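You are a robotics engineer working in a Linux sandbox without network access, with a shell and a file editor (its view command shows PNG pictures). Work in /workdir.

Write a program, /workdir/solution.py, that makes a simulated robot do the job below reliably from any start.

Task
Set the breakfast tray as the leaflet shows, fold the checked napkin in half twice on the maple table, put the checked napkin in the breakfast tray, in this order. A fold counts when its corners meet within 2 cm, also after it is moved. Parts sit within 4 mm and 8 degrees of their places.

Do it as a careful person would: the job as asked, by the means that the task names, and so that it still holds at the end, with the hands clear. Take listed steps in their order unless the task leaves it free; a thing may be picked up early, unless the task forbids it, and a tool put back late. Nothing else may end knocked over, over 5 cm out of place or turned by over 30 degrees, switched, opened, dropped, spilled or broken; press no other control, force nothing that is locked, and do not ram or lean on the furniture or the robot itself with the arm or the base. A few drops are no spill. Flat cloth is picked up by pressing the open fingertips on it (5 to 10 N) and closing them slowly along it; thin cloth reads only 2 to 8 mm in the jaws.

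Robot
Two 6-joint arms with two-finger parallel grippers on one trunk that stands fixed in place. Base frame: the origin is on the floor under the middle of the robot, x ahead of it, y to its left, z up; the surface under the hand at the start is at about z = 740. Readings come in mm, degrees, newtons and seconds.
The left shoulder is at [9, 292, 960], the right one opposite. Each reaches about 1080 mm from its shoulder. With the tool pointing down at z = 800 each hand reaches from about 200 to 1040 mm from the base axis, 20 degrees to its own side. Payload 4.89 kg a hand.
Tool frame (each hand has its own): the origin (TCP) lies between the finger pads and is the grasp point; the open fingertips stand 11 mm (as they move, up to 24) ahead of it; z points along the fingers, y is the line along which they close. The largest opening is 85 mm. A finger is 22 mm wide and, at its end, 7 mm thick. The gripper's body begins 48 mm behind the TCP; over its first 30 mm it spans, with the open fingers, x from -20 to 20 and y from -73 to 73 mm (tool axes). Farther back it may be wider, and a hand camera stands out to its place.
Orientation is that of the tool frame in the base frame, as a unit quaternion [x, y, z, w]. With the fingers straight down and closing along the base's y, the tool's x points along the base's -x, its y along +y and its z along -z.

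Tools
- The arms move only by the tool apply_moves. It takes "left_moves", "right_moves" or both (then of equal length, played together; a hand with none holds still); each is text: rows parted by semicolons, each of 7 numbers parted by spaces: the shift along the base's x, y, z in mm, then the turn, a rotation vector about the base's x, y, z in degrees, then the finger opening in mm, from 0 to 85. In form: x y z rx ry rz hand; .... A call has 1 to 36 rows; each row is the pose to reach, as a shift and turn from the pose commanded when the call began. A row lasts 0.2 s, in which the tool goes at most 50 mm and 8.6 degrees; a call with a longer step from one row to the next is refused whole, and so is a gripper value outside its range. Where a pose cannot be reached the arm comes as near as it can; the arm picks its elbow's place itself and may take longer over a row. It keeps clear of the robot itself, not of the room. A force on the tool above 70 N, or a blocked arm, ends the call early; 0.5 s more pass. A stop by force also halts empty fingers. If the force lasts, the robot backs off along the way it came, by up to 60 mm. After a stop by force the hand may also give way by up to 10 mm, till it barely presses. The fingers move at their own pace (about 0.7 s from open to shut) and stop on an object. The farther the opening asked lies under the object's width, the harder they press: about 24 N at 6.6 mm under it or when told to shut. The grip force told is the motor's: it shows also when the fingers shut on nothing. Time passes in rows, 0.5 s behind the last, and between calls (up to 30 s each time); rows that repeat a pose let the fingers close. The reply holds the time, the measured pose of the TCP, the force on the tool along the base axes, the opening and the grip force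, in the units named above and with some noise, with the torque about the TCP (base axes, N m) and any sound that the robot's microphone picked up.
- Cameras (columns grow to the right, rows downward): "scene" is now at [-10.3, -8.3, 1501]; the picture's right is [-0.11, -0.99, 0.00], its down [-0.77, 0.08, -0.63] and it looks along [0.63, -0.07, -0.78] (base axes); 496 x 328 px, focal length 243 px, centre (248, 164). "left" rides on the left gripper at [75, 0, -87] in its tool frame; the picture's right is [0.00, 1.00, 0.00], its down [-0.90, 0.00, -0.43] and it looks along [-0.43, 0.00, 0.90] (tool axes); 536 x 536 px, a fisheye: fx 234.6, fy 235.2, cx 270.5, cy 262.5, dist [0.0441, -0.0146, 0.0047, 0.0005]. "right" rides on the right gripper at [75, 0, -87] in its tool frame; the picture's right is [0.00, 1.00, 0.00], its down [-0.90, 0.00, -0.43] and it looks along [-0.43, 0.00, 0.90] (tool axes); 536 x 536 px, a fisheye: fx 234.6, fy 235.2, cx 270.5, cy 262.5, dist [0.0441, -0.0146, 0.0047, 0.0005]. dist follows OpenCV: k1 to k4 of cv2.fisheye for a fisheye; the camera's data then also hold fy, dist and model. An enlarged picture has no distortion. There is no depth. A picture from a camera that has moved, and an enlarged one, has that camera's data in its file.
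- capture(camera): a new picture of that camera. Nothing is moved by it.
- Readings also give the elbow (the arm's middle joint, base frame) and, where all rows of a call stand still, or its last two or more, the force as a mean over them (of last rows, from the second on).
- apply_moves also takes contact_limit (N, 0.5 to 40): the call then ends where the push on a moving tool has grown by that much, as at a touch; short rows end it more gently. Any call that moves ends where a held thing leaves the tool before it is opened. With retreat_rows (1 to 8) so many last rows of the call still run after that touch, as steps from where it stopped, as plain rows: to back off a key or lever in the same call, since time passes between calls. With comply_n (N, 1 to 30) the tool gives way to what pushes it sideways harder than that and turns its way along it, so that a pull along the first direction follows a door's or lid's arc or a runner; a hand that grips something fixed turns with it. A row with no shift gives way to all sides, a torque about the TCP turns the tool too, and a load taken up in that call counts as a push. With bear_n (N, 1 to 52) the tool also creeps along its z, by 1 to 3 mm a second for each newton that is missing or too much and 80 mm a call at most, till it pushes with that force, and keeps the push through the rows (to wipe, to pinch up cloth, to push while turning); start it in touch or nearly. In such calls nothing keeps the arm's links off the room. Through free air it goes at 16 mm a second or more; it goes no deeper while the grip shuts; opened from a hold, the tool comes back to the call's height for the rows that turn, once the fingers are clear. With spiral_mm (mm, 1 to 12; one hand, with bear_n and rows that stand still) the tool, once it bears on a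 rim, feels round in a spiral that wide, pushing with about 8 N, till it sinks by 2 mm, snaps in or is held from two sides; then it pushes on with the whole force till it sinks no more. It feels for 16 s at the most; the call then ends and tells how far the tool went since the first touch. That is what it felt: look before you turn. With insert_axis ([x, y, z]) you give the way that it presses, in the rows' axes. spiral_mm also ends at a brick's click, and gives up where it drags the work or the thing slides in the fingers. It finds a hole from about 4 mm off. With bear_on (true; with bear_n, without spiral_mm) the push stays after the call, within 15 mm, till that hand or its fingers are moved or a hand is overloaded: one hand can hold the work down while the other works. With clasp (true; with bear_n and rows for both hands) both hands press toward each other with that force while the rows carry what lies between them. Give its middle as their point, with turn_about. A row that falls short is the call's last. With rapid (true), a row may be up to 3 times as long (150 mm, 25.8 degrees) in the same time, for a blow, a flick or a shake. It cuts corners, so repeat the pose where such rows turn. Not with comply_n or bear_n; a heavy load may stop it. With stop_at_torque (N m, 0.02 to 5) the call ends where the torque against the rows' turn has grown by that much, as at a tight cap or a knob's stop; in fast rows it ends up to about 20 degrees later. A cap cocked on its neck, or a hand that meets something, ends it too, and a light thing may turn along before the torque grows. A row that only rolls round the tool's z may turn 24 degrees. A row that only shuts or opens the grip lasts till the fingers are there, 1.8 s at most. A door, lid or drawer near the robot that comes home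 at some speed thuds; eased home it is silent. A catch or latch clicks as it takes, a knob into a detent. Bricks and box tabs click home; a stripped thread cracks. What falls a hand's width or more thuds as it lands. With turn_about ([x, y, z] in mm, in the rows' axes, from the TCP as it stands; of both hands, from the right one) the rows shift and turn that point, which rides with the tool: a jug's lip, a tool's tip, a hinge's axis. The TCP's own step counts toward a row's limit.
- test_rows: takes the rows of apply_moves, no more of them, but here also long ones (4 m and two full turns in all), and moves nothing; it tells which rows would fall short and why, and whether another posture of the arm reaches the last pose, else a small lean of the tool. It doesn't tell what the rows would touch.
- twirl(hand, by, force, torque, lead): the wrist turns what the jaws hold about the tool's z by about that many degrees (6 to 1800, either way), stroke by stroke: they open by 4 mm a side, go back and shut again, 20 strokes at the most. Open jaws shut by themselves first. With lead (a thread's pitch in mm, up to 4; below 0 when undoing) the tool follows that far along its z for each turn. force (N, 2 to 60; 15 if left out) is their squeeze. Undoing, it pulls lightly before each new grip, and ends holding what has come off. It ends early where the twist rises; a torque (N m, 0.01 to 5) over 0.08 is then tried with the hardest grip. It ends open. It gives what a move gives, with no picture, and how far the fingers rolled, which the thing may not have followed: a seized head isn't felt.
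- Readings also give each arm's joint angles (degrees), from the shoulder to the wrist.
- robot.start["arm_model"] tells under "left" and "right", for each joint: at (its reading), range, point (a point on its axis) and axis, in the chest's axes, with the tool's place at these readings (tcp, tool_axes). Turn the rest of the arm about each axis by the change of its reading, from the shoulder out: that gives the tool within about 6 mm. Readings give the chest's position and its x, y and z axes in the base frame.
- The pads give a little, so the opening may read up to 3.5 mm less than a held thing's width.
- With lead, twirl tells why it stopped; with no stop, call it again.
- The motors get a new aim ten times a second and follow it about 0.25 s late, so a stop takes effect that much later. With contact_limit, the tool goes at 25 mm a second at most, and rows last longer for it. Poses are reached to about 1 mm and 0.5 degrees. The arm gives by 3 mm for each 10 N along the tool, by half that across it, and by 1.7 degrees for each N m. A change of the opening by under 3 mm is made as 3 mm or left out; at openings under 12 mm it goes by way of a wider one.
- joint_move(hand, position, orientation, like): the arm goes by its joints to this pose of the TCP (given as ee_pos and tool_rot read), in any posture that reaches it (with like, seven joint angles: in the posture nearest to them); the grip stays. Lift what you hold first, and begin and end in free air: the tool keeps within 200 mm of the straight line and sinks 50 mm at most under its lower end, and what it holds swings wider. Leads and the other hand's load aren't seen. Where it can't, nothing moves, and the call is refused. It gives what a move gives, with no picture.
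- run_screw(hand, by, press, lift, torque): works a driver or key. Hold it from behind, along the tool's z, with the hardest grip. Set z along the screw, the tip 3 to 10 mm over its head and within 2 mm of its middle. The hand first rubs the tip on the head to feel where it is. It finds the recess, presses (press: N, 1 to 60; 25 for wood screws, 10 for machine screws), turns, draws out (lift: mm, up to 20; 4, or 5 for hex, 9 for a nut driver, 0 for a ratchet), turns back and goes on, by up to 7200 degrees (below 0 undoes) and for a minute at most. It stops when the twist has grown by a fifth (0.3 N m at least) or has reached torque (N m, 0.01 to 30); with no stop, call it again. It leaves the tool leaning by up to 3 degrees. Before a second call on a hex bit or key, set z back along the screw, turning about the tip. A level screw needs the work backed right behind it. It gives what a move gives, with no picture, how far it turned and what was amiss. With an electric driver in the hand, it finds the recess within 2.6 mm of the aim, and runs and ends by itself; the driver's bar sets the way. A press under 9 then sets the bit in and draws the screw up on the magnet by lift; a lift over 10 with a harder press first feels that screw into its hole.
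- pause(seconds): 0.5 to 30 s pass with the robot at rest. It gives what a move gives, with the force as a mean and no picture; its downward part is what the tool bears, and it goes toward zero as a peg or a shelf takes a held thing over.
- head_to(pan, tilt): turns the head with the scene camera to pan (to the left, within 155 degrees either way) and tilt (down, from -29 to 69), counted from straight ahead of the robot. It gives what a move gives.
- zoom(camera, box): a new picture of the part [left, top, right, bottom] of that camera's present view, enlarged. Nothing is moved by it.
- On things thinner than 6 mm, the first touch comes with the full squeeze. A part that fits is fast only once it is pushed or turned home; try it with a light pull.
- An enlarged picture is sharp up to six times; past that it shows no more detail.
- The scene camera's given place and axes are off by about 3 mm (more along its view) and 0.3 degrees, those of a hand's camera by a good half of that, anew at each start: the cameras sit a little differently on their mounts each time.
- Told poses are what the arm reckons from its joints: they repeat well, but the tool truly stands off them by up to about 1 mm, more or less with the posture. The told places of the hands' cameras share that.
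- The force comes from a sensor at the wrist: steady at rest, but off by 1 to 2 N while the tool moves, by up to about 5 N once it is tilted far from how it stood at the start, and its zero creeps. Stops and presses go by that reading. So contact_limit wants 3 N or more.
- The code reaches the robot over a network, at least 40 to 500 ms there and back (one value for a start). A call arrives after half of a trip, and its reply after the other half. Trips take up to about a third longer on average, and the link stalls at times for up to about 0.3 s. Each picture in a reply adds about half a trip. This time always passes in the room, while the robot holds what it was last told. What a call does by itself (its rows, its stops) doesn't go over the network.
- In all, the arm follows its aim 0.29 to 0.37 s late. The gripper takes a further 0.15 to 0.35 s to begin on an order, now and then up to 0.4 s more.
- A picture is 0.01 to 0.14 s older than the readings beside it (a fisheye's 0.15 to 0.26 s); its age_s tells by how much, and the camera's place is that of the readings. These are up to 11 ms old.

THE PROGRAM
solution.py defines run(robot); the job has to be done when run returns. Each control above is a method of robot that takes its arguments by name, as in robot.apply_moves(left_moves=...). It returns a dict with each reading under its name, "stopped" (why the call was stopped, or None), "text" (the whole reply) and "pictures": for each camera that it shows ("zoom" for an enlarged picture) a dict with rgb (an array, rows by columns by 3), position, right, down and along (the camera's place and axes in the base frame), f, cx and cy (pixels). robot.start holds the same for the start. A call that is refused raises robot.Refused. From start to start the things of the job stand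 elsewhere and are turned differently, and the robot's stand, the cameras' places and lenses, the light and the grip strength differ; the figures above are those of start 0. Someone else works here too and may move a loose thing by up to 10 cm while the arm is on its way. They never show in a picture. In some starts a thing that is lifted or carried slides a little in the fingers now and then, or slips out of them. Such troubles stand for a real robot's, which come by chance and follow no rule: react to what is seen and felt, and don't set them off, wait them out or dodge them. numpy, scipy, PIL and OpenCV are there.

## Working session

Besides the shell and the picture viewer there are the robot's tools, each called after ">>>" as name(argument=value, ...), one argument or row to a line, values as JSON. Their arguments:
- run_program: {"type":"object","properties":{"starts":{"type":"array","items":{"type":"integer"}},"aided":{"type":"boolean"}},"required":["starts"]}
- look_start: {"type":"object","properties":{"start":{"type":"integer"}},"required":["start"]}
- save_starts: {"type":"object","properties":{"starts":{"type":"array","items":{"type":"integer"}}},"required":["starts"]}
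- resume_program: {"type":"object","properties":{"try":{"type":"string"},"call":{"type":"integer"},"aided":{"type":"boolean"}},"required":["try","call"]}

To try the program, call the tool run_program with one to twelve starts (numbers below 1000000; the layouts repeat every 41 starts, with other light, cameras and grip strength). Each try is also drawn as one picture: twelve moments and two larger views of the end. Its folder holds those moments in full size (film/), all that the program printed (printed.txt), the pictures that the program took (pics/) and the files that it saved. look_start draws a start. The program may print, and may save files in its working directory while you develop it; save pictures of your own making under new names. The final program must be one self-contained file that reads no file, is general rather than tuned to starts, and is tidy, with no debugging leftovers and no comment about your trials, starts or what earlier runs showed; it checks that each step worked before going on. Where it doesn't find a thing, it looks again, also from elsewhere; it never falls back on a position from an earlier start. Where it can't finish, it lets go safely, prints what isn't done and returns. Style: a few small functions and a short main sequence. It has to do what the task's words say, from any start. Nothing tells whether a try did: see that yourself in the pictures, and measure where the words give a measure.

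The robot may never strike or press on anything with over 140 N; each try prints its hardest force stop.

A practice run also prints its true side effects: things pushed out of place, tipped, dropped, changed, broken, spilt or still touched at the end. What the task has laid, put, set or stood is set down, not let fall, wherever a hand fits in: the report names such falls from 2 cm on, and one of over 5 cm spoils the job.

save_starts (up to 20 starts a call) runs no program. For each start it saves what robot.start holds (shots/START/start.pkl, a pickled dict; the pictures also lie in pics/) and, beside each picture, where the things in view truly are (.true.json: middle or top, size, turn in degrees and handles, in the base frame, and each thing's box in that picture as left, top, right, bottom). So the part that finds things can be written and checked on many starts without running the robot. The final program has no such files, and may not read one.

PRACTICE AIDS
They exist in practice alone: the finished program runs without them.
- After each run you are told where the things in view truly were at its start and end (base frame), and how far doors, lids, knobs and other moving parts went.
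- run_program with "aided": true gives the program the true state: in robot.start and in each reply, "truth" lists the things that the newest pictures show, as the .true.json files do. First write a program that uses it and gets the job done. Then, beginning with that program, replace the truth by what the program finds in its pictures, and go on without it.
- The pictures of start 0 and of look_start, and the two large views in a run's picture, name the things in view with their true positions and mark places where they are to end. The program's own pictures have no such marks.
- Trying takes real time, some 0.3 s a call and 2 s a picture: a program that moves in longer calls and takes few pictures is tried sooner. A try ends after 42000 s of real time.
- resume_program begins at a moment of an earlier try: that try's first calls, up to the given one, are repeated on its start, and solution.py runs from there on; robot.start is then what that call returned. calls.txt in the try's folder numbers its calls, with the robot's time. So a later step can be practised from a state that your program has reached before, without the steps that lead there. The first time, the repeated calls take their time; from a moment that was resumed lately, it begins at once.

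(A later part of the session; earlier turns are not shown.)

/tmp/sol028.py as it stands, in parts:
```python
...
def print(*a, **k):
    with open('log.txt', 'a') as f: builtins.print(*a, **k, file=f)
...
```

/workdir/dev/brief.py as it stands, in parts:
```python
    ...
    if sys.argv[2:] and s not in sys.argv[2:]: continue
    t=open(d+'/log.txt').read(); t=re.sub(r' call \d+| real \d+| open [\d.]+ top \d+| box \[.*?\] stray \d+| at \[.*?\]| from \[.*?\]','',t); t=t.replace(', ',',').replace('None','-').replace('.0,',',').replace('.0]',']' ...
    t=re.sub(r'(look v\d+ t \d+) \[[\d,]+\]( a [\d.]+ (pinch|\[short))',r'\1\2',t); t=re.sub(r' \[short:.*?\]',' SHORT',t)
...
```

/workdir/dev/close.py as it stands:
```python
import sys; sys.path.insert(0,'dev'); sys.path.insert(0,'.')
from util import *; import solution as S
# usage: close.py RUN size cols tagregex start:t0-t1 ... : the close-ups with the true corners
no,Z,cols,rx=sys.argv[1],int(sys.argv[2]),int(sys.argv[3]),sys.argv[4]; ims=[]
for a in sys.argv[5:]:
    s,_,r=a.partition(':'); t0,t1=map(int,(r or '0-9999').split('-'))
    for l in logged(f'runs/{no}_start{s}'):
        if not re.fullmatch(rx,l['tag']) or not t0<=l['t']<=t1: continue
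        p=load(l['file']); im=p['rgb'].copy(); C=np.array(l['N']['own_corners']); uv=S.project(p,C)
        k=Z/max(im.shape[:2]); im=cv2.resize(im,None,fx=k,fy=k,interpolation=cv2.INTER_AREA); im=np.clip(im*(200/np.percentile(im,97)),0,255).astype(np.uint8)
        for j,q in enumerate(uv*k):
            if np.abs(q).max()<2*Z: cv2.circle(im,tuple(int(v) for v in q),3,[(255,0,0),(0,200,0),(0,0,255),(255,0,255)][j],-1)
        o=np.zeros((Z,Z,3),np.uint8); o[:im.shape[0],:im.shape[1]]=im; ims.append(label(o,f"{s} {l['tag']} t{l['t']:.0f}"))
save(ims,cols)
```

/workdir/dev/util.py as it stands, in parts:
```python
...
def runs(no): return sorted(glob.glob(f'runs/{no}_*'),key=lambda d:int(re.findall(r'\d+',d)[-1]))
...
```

View /workdir/view/a.png

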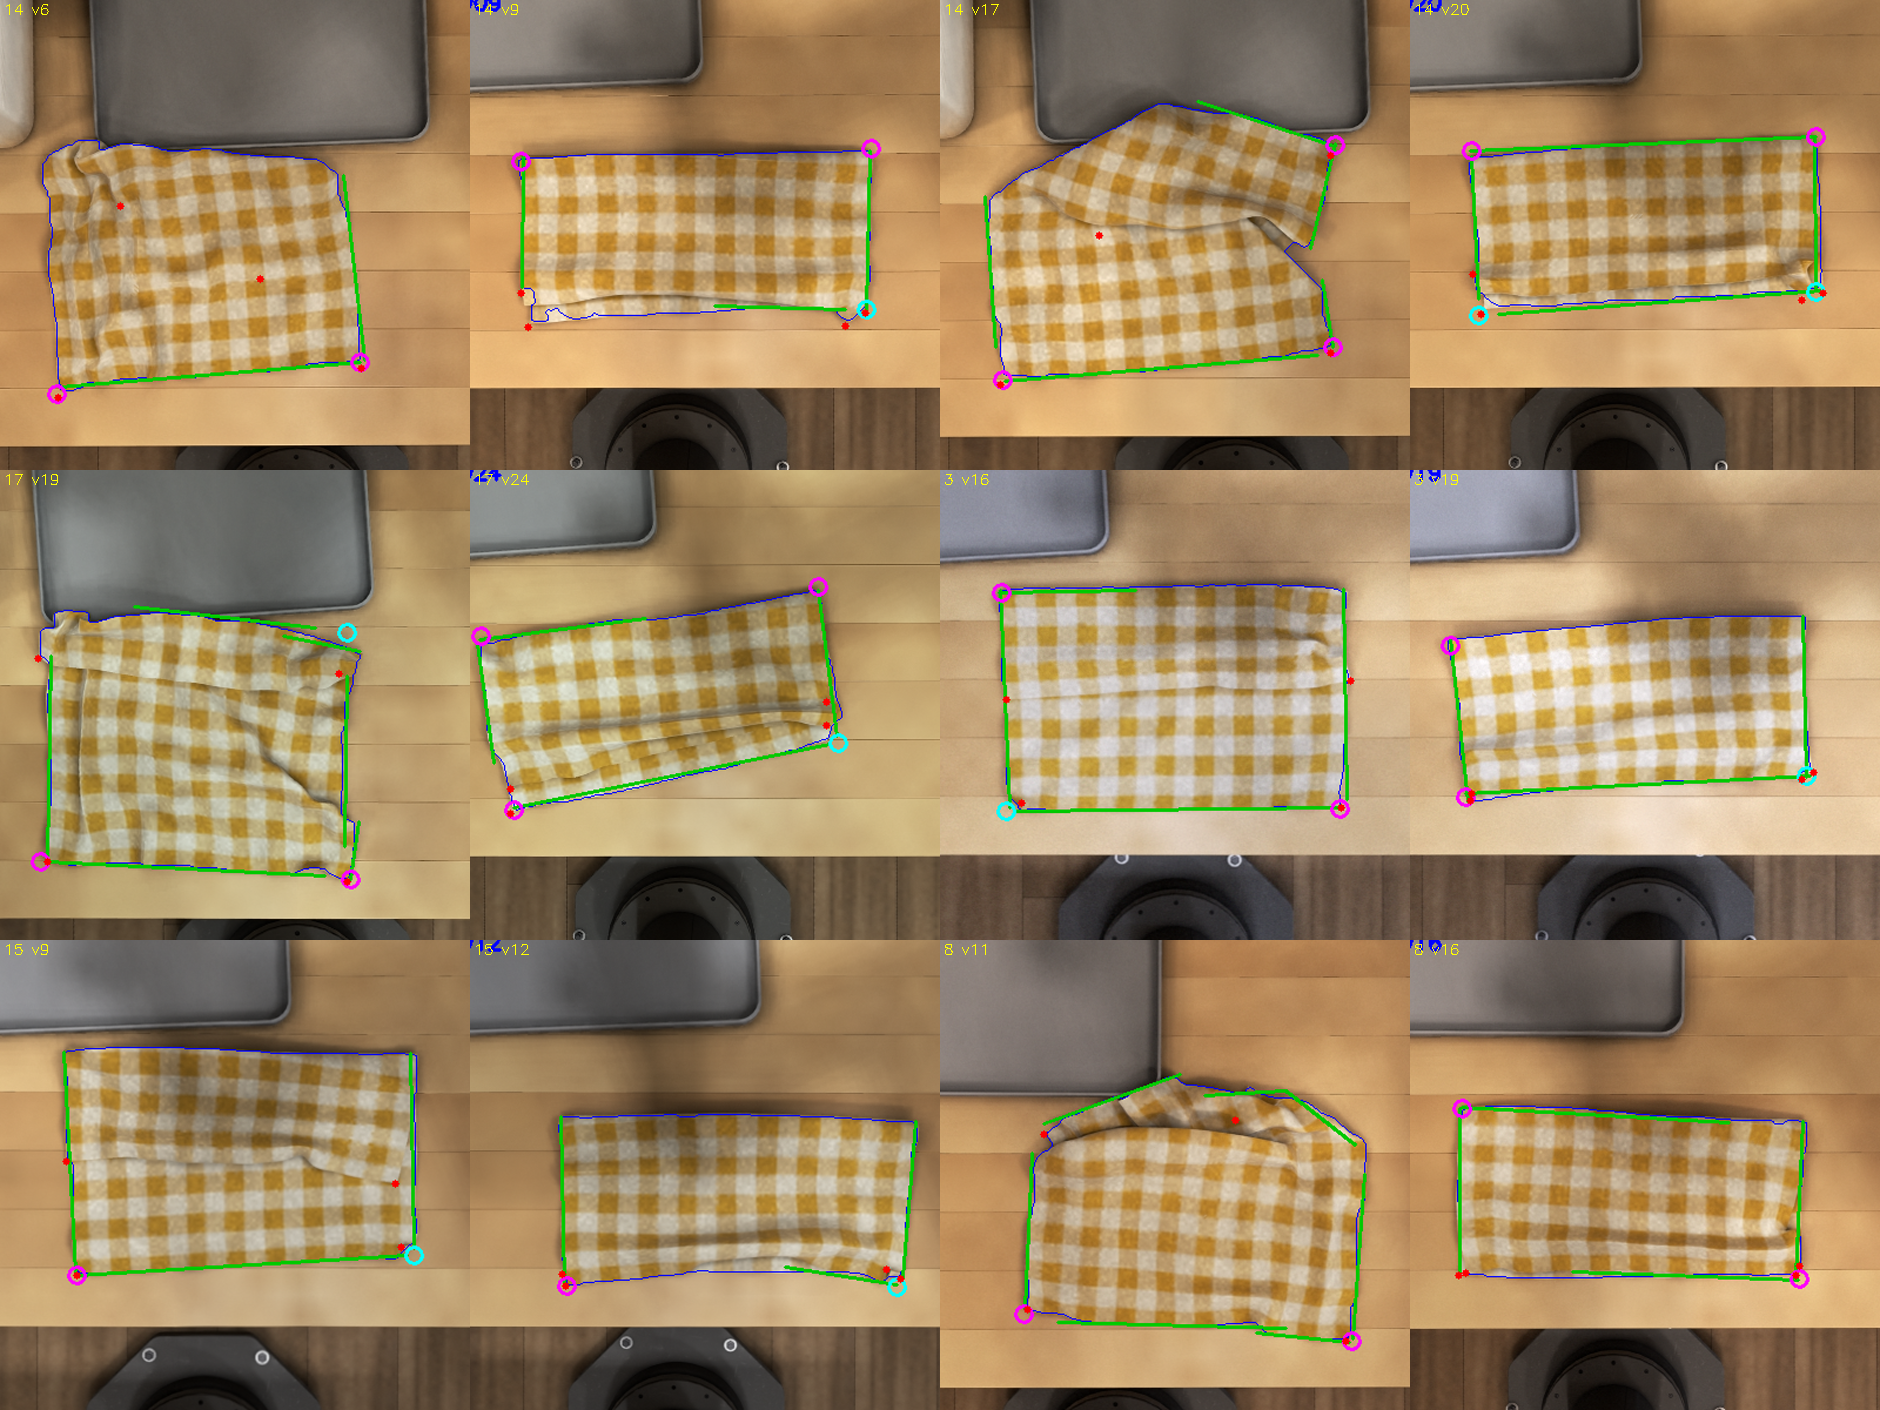

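```bash
cd /workdir && sed -i 's/import solution as S/import clean as S/' dev/close.py && python dev/close.py 028 380 5 'held|half' 14:410-420 14:620-632 17:750-756 12:630-636 9:540-547 && cp view/a.png view/b.png && grep -n "" runs/028_start14/calls.txt | sed -n '/39[2-9]\.[0-9] s\|40[0-9]\.[0-9] s\|41[0-4]\.[0-9] s/p' | cut -c1-60 | tr '\n' ';'
```

```text
266:266 392.1 s zoom;267:267 392.4 s zoom;268:268 392.7 s zoom;269:269 393.4 s test_rows;270:270 396.8 s apply_moves;271:271 398.1 s apply_moves;272:272 399.7 s apply_moves;273:273 402.7 s apply_moves;274:274 404.3 s apply_moves;275:275 406.8 s apply_moves;276:276 409.0 s apply_moves;277:277 411.0 s apply_moves;278:278 414.0 s apply_moves;279:279 414.2 s zoom;280:280 414.5 s zoom;
```

View /workdir/view/a.png

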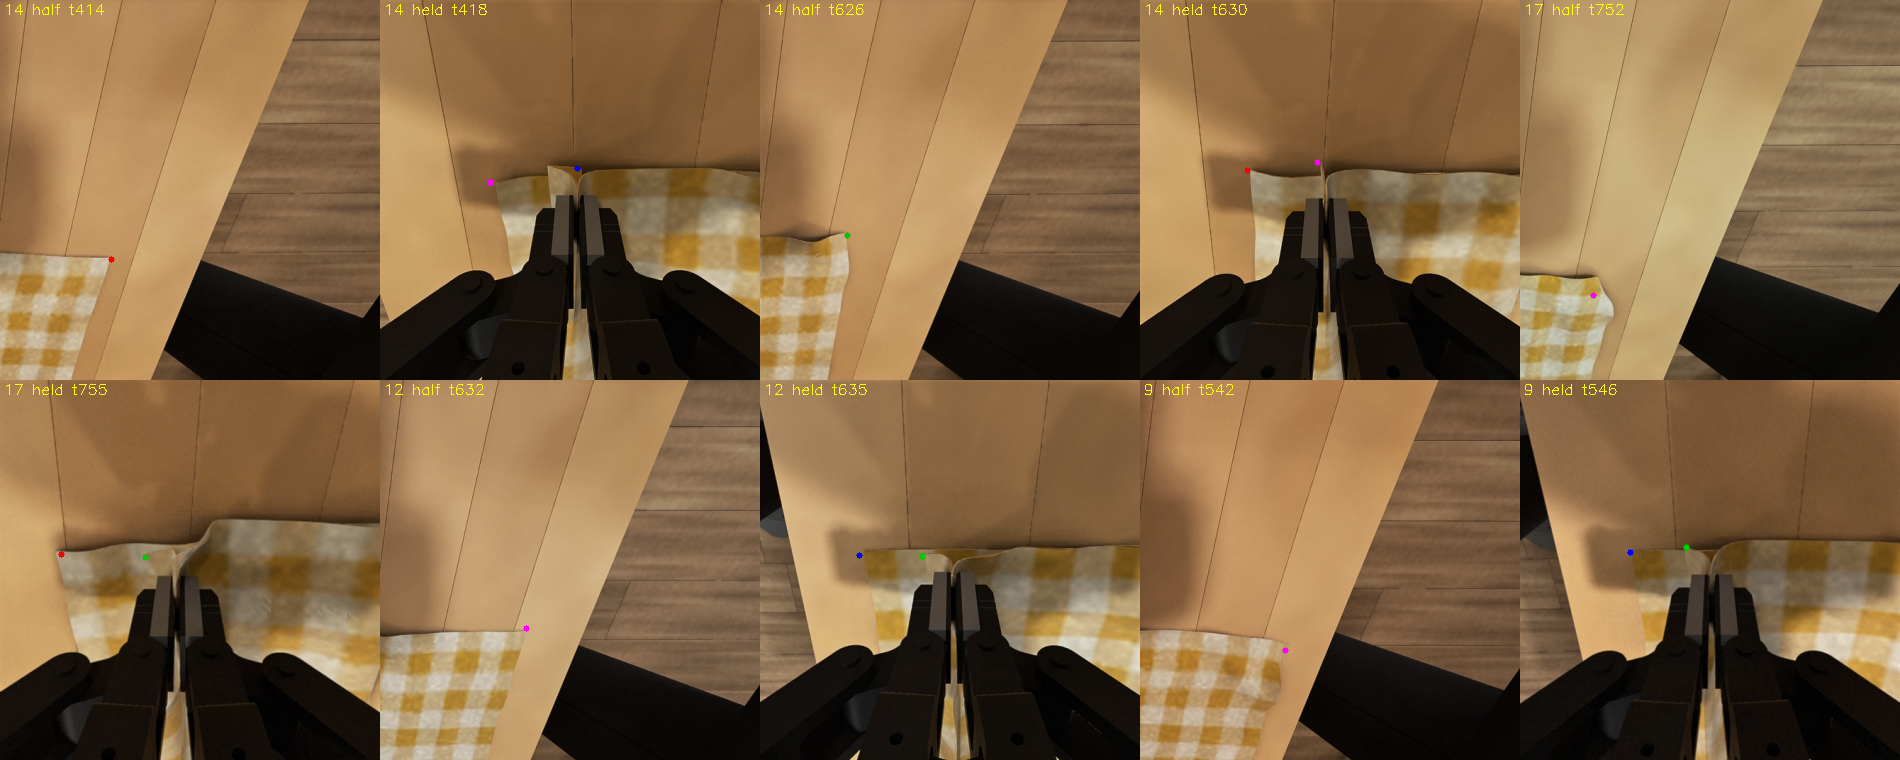

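```bash
cd /workdir && cat > dev/t_fold1.py <<'E'
import sys,re; sys.path.insert(0,'dev'); from util import *
for no in sys.argv[1:]:
  for d in runs(no):
    L=open(d+'/log.txt').read().split('\n'); s=d.split('start')[1]
    for i,l in enumerate(L):
        if l.startswith(' held') and 'lean [25' not in l and 'half' in L[i-1]:
            h=L[i-1]; j=i-1
            while not L[j].startswith('look'): j-=1
            true=np.array(eval(re.search(r'true (\[\[.*?\]\])',h)[1])); seen=eval(re.search(r'seen (\[\[.*?\]\])',h)[1])
            up=np.argsort(-true[:,2])[:2]; up=up[np.argsort(-true[up,1])]; dn=[k for k in np.argsort(-true[:,1]) if k not in up]
            held=np.array(eval(re.findall(r'(\[\[.*?\]\])',l)[0])); c=L[i+1]
            m=re.findall(r'(\[\[.*?\]\])',c); after=np.array(eval(m[0])) if m else None
            turn=np.radians(np.degrees(np.arctan2(*(np.subtract(seen[0],seen[1])[::-1])))-90)
            flap=[int(held[up[0],0]),int(round(held[up[1],0]-np.sin(turn)*260))]
            fin=[x for x in L[i+1:] if 'STOWED' in x or x.startswith('look')]; fin=max(eval(re.search(r'top \d+ (\[.*?\])',fin[0])[1])) if fin and 'STOWED' in fin[0] else None
            print(no,s.rjust(2),re.search(r'pinch (\[.*?\])',L[j])[1].replace(' ','').ljust(10),re.search(r'flaws (\[.*?\])',L[j])[1].replace(' ','').ljust(8),'seen x',[int(q[0]) for q in seen],'len',round(np.hypot(*np.subtract(*seen))),'low z',true[dn,2],'held z',true[up,2],'flap',flap,'top-bot',after is not None and str((after[up]-after[dn])[:,:2].tolist()).replace(' ',''),re.search(r'box \[.*?\] stray \d+',c) and re.search(r'box \[.*?\] stray \d+',c)[0],'final',fin)
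E
python dev/t_fold1.py 027 028
```

```text
027  0 [2.0,2.0]  [2,3]    seen x [-15, -11] len 290 low z [1 1] held z [91 93] flap [-11, -12] top-bot [[-17,0],[-2,1]] box [296, 142] stray 4 final None
027  1 [2.1,2.1]  [2,4]    seen x [-5, -6] len 287 low z [1 1] held z [92 92] flap [-13, -10] top-bot [[1,1],[-2,0]] box [294, 143] stray 3 final 17
027  1 [2.1,2.1]  [2,4]    seen x [-15, -16] len 137 low z [1 1] held z [145 148] flap [-13, -12] top-bot [[8,2],[5,-1]] None final 17
027  5 [1.9,5.2]  [4,4]    seen x [-25, -6] len 281 low z [2 1] held z [95 96] flap [-13, -12] top-bot [[-14,-2],[-2,-5]] box [294, 141] stray 2 final 17
027  7 [2.1,2.1]  [5,1]    seen x [-2, 8] len 285 low z [1 1] held z [96 92] flap [-13, -12] top-bot [[-5,2],[1,1]] box [296, 143] stray 3 final 25
027 10 [2.0,2.0]  [3,2]    seen x [7, 38] len 281 low z [1 1] held z [91 65] flap [-12, 17] top-bot [[-5,6],[44,6]] box [291, 131] stray 5 final None
027 10 [2.0,2.4]  [7,3]    seen x [-4, 1] len 288 low z [9 1] held z [97 90] flap [-9, -14] top-bot [[7,7],[4,0]] box [295, 145] stray 2 final None
027 13 [1.9,1.9]  [6,2]    seen x [-12, 0] len 282 low z [18  1] held z [93 97] flap [-10, -11] top-bot [[-7,-9],[1,-2]] box [294, 145] stray 3 final 12
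027 16 [1.9,1.9]  [4,5]    seen x [-7, -12] len 281 low z [1 1] held z [93 93] flap [-11, -9] top-bot [[2,4],[-3,-1]] box [295, 147] stray 2 final 12
027 20 [1.9,1.9]  [2,3]    seen x [-11, -14] len 284 low z [1 1] held z [85 92] flap [3, -12] top-bot [[18,-9],[-16,2]] box [297, 143] stray 3 final None
027 22 [1.9,1.9]  [4,10]   seen x [-5, -17] len 291 low z [1 1] held z [ 95 103] flap [-12, -7] top-bot [[-4,-2],[14,17]] box [299, 144] stray 3 final 23
027 25 [2.5,2.0]  [11,2]   seen x [-6, 0] len 292 low z [1 2] held z [107  94] flap [0, -12] top-bot [[16,-6],[-4,2]] box [293, 144] stray 2 final 11
027 29 [1.9,1.9]  [6,1]    seen x [15, 0] len 290 low z [1 1] held z [91 91] flap [-20, -13] top-bot [[-2,-7],[-7,3]] box [296, 135] stray 3 final None
027 29 [1.9,1.9]  [6,1]    seen x [2, -2] len 295 low z [1 1] held z [93 94] flap [-5, -9] top-bot [[-4,-15],[-6,6]] box [297, 132] stray 2 final None
027 29 [1.9,2.5]  [2,4]    seen x [-1, -17] len 285 low z [1 6] held z [94 92] flap [-12, -12] top-bot [[-8,0],[1,1]] box [295, 143] stray 4 final None
027 33 [2.0,4.8]  [5,2]    seen x [6, -31] len 289 low z [3 1] held z [ 89 101] flap [-15, -3] top-bot [[2,-11],[3,2]] box [296, 132] stray 2 final None
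027 33 [2.0,2.0]  [2,11]   seen x [-20, -16] len 289 low z [1 1] held z [ 93 108] flap [-12, 0] top-bot [[-8,-4],[21,19]] box [294, 133] stray 2 final None
028  2 [2.0,2.0]  [2,1]    seen x [-9, 9] len 285 low z [10  1] held z [92 99] flap [-13, 2] top-bot [[-2,-3],[6,0]] box [290, 135] stray 5 final 31
028  3 [6.7,1.9]  [11,3]   seen x [26, 28] len 290 low z [2 1] held z [103  95] flap [-12, -4] top-bot [[6,-1],[-6,10]] box [295, 137] stray 3 final 14
028  6 [3.0,1.9]  [11,10]  seen x [1, -6] len 286 low z [8 1] held z [95 84] flap [-13, -23] top-bot [[-3,-10],[-14,2]] box [283, 128] stray 4 final None
028  6 [1.9,1.9]  [8,15]   seen x [-15, -26] len 279 low z [5 1] held z [96 94] flap [-13, -19] top-bot [[8,-2],[-9,-2]] box [286, 137] stray 7 final None
028  8 [2.0,2.0]  [6,5]    seen x [9, -8] len 283 low z [ 2 10] held z [93 96] flap [-11, -13] top-bot [[2,-6],[-9,3]] box [291, 139] stray 4 final 28
028  9 [2.3,2.0]  [2,1]    seen x [-2, -5] len 284 low z [1 1] held z [91 92] flap [-11, -15] top-bot [[2,0],[-3,-1]] box [294, 145] stray 2 final 12
028 11 [2.0,2.0]  [8,3]    seen x [-2, 6] len 281 low z [12  1] held z [92 91] flap [-11, -7] top-bot [[0,1],[0,-2]] box [293, 142] stray 2 final 8
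028 12 [1.9,1.9]  [5,1]    seen x [0, 1] len 295 low z [1 1] held z [90 92] flap [-12, -11] top-bot [[8,0],[-2,0]] box [295, 146] stray 2 final 9
028 14 [2.3,2.1]  [6,2]    seen x [28, 24] len 288 low z [5 1] held z [76 77] flap [2, -25] top-bot [[28,6],[-12,17]] box [295, 135] stray 4 final None
028 14 [2.3,2.3]  [6,3]    seen x [28, 44] len 289 low z [1 1] held z [96 93] flap [-3, -12] top-bot [[34,7],[-6,18]] box [293, 131] stray 2 final None
028 15 [2.0,7.5]  [4,9]    seen x [-5, 16] len 285 low z [2 7] held z [ 94 105] flap [-12, -16] top-bot [[-10,-3],[8,12]] box [294, 133] stray 7 final 24
028 17 [1.9,6.0]  [7,3]    seen x [28, 41] len 287 low z [1 1] held z [87 79] flap [-15, 14] top-bot [[21,0],[20,0]] box [293, 137] stray 7 final None
028 18 [2.0,2.0]  [4,2]    seen x [-22, -15] len 280 low z [1 4] held z [93 91] flap [-14, -11] top-bot [[-6,-4],[-2,0]] box [295, 141] stray 3 final 14
```

```bash
cd /workdir && ls && wc -l src/*.py
```

```text
__pycache__
dev
old
pics
runs
shots
solution.py
src
start0
view
  265 src/a_base.py
  287 src/b2_set.py
  310 src/b_tray.py
  249 src/c_see.py
  411 src/d_act.py
  214 src/e_napkin.py
   36 src/f_main.py
 1772 total
```

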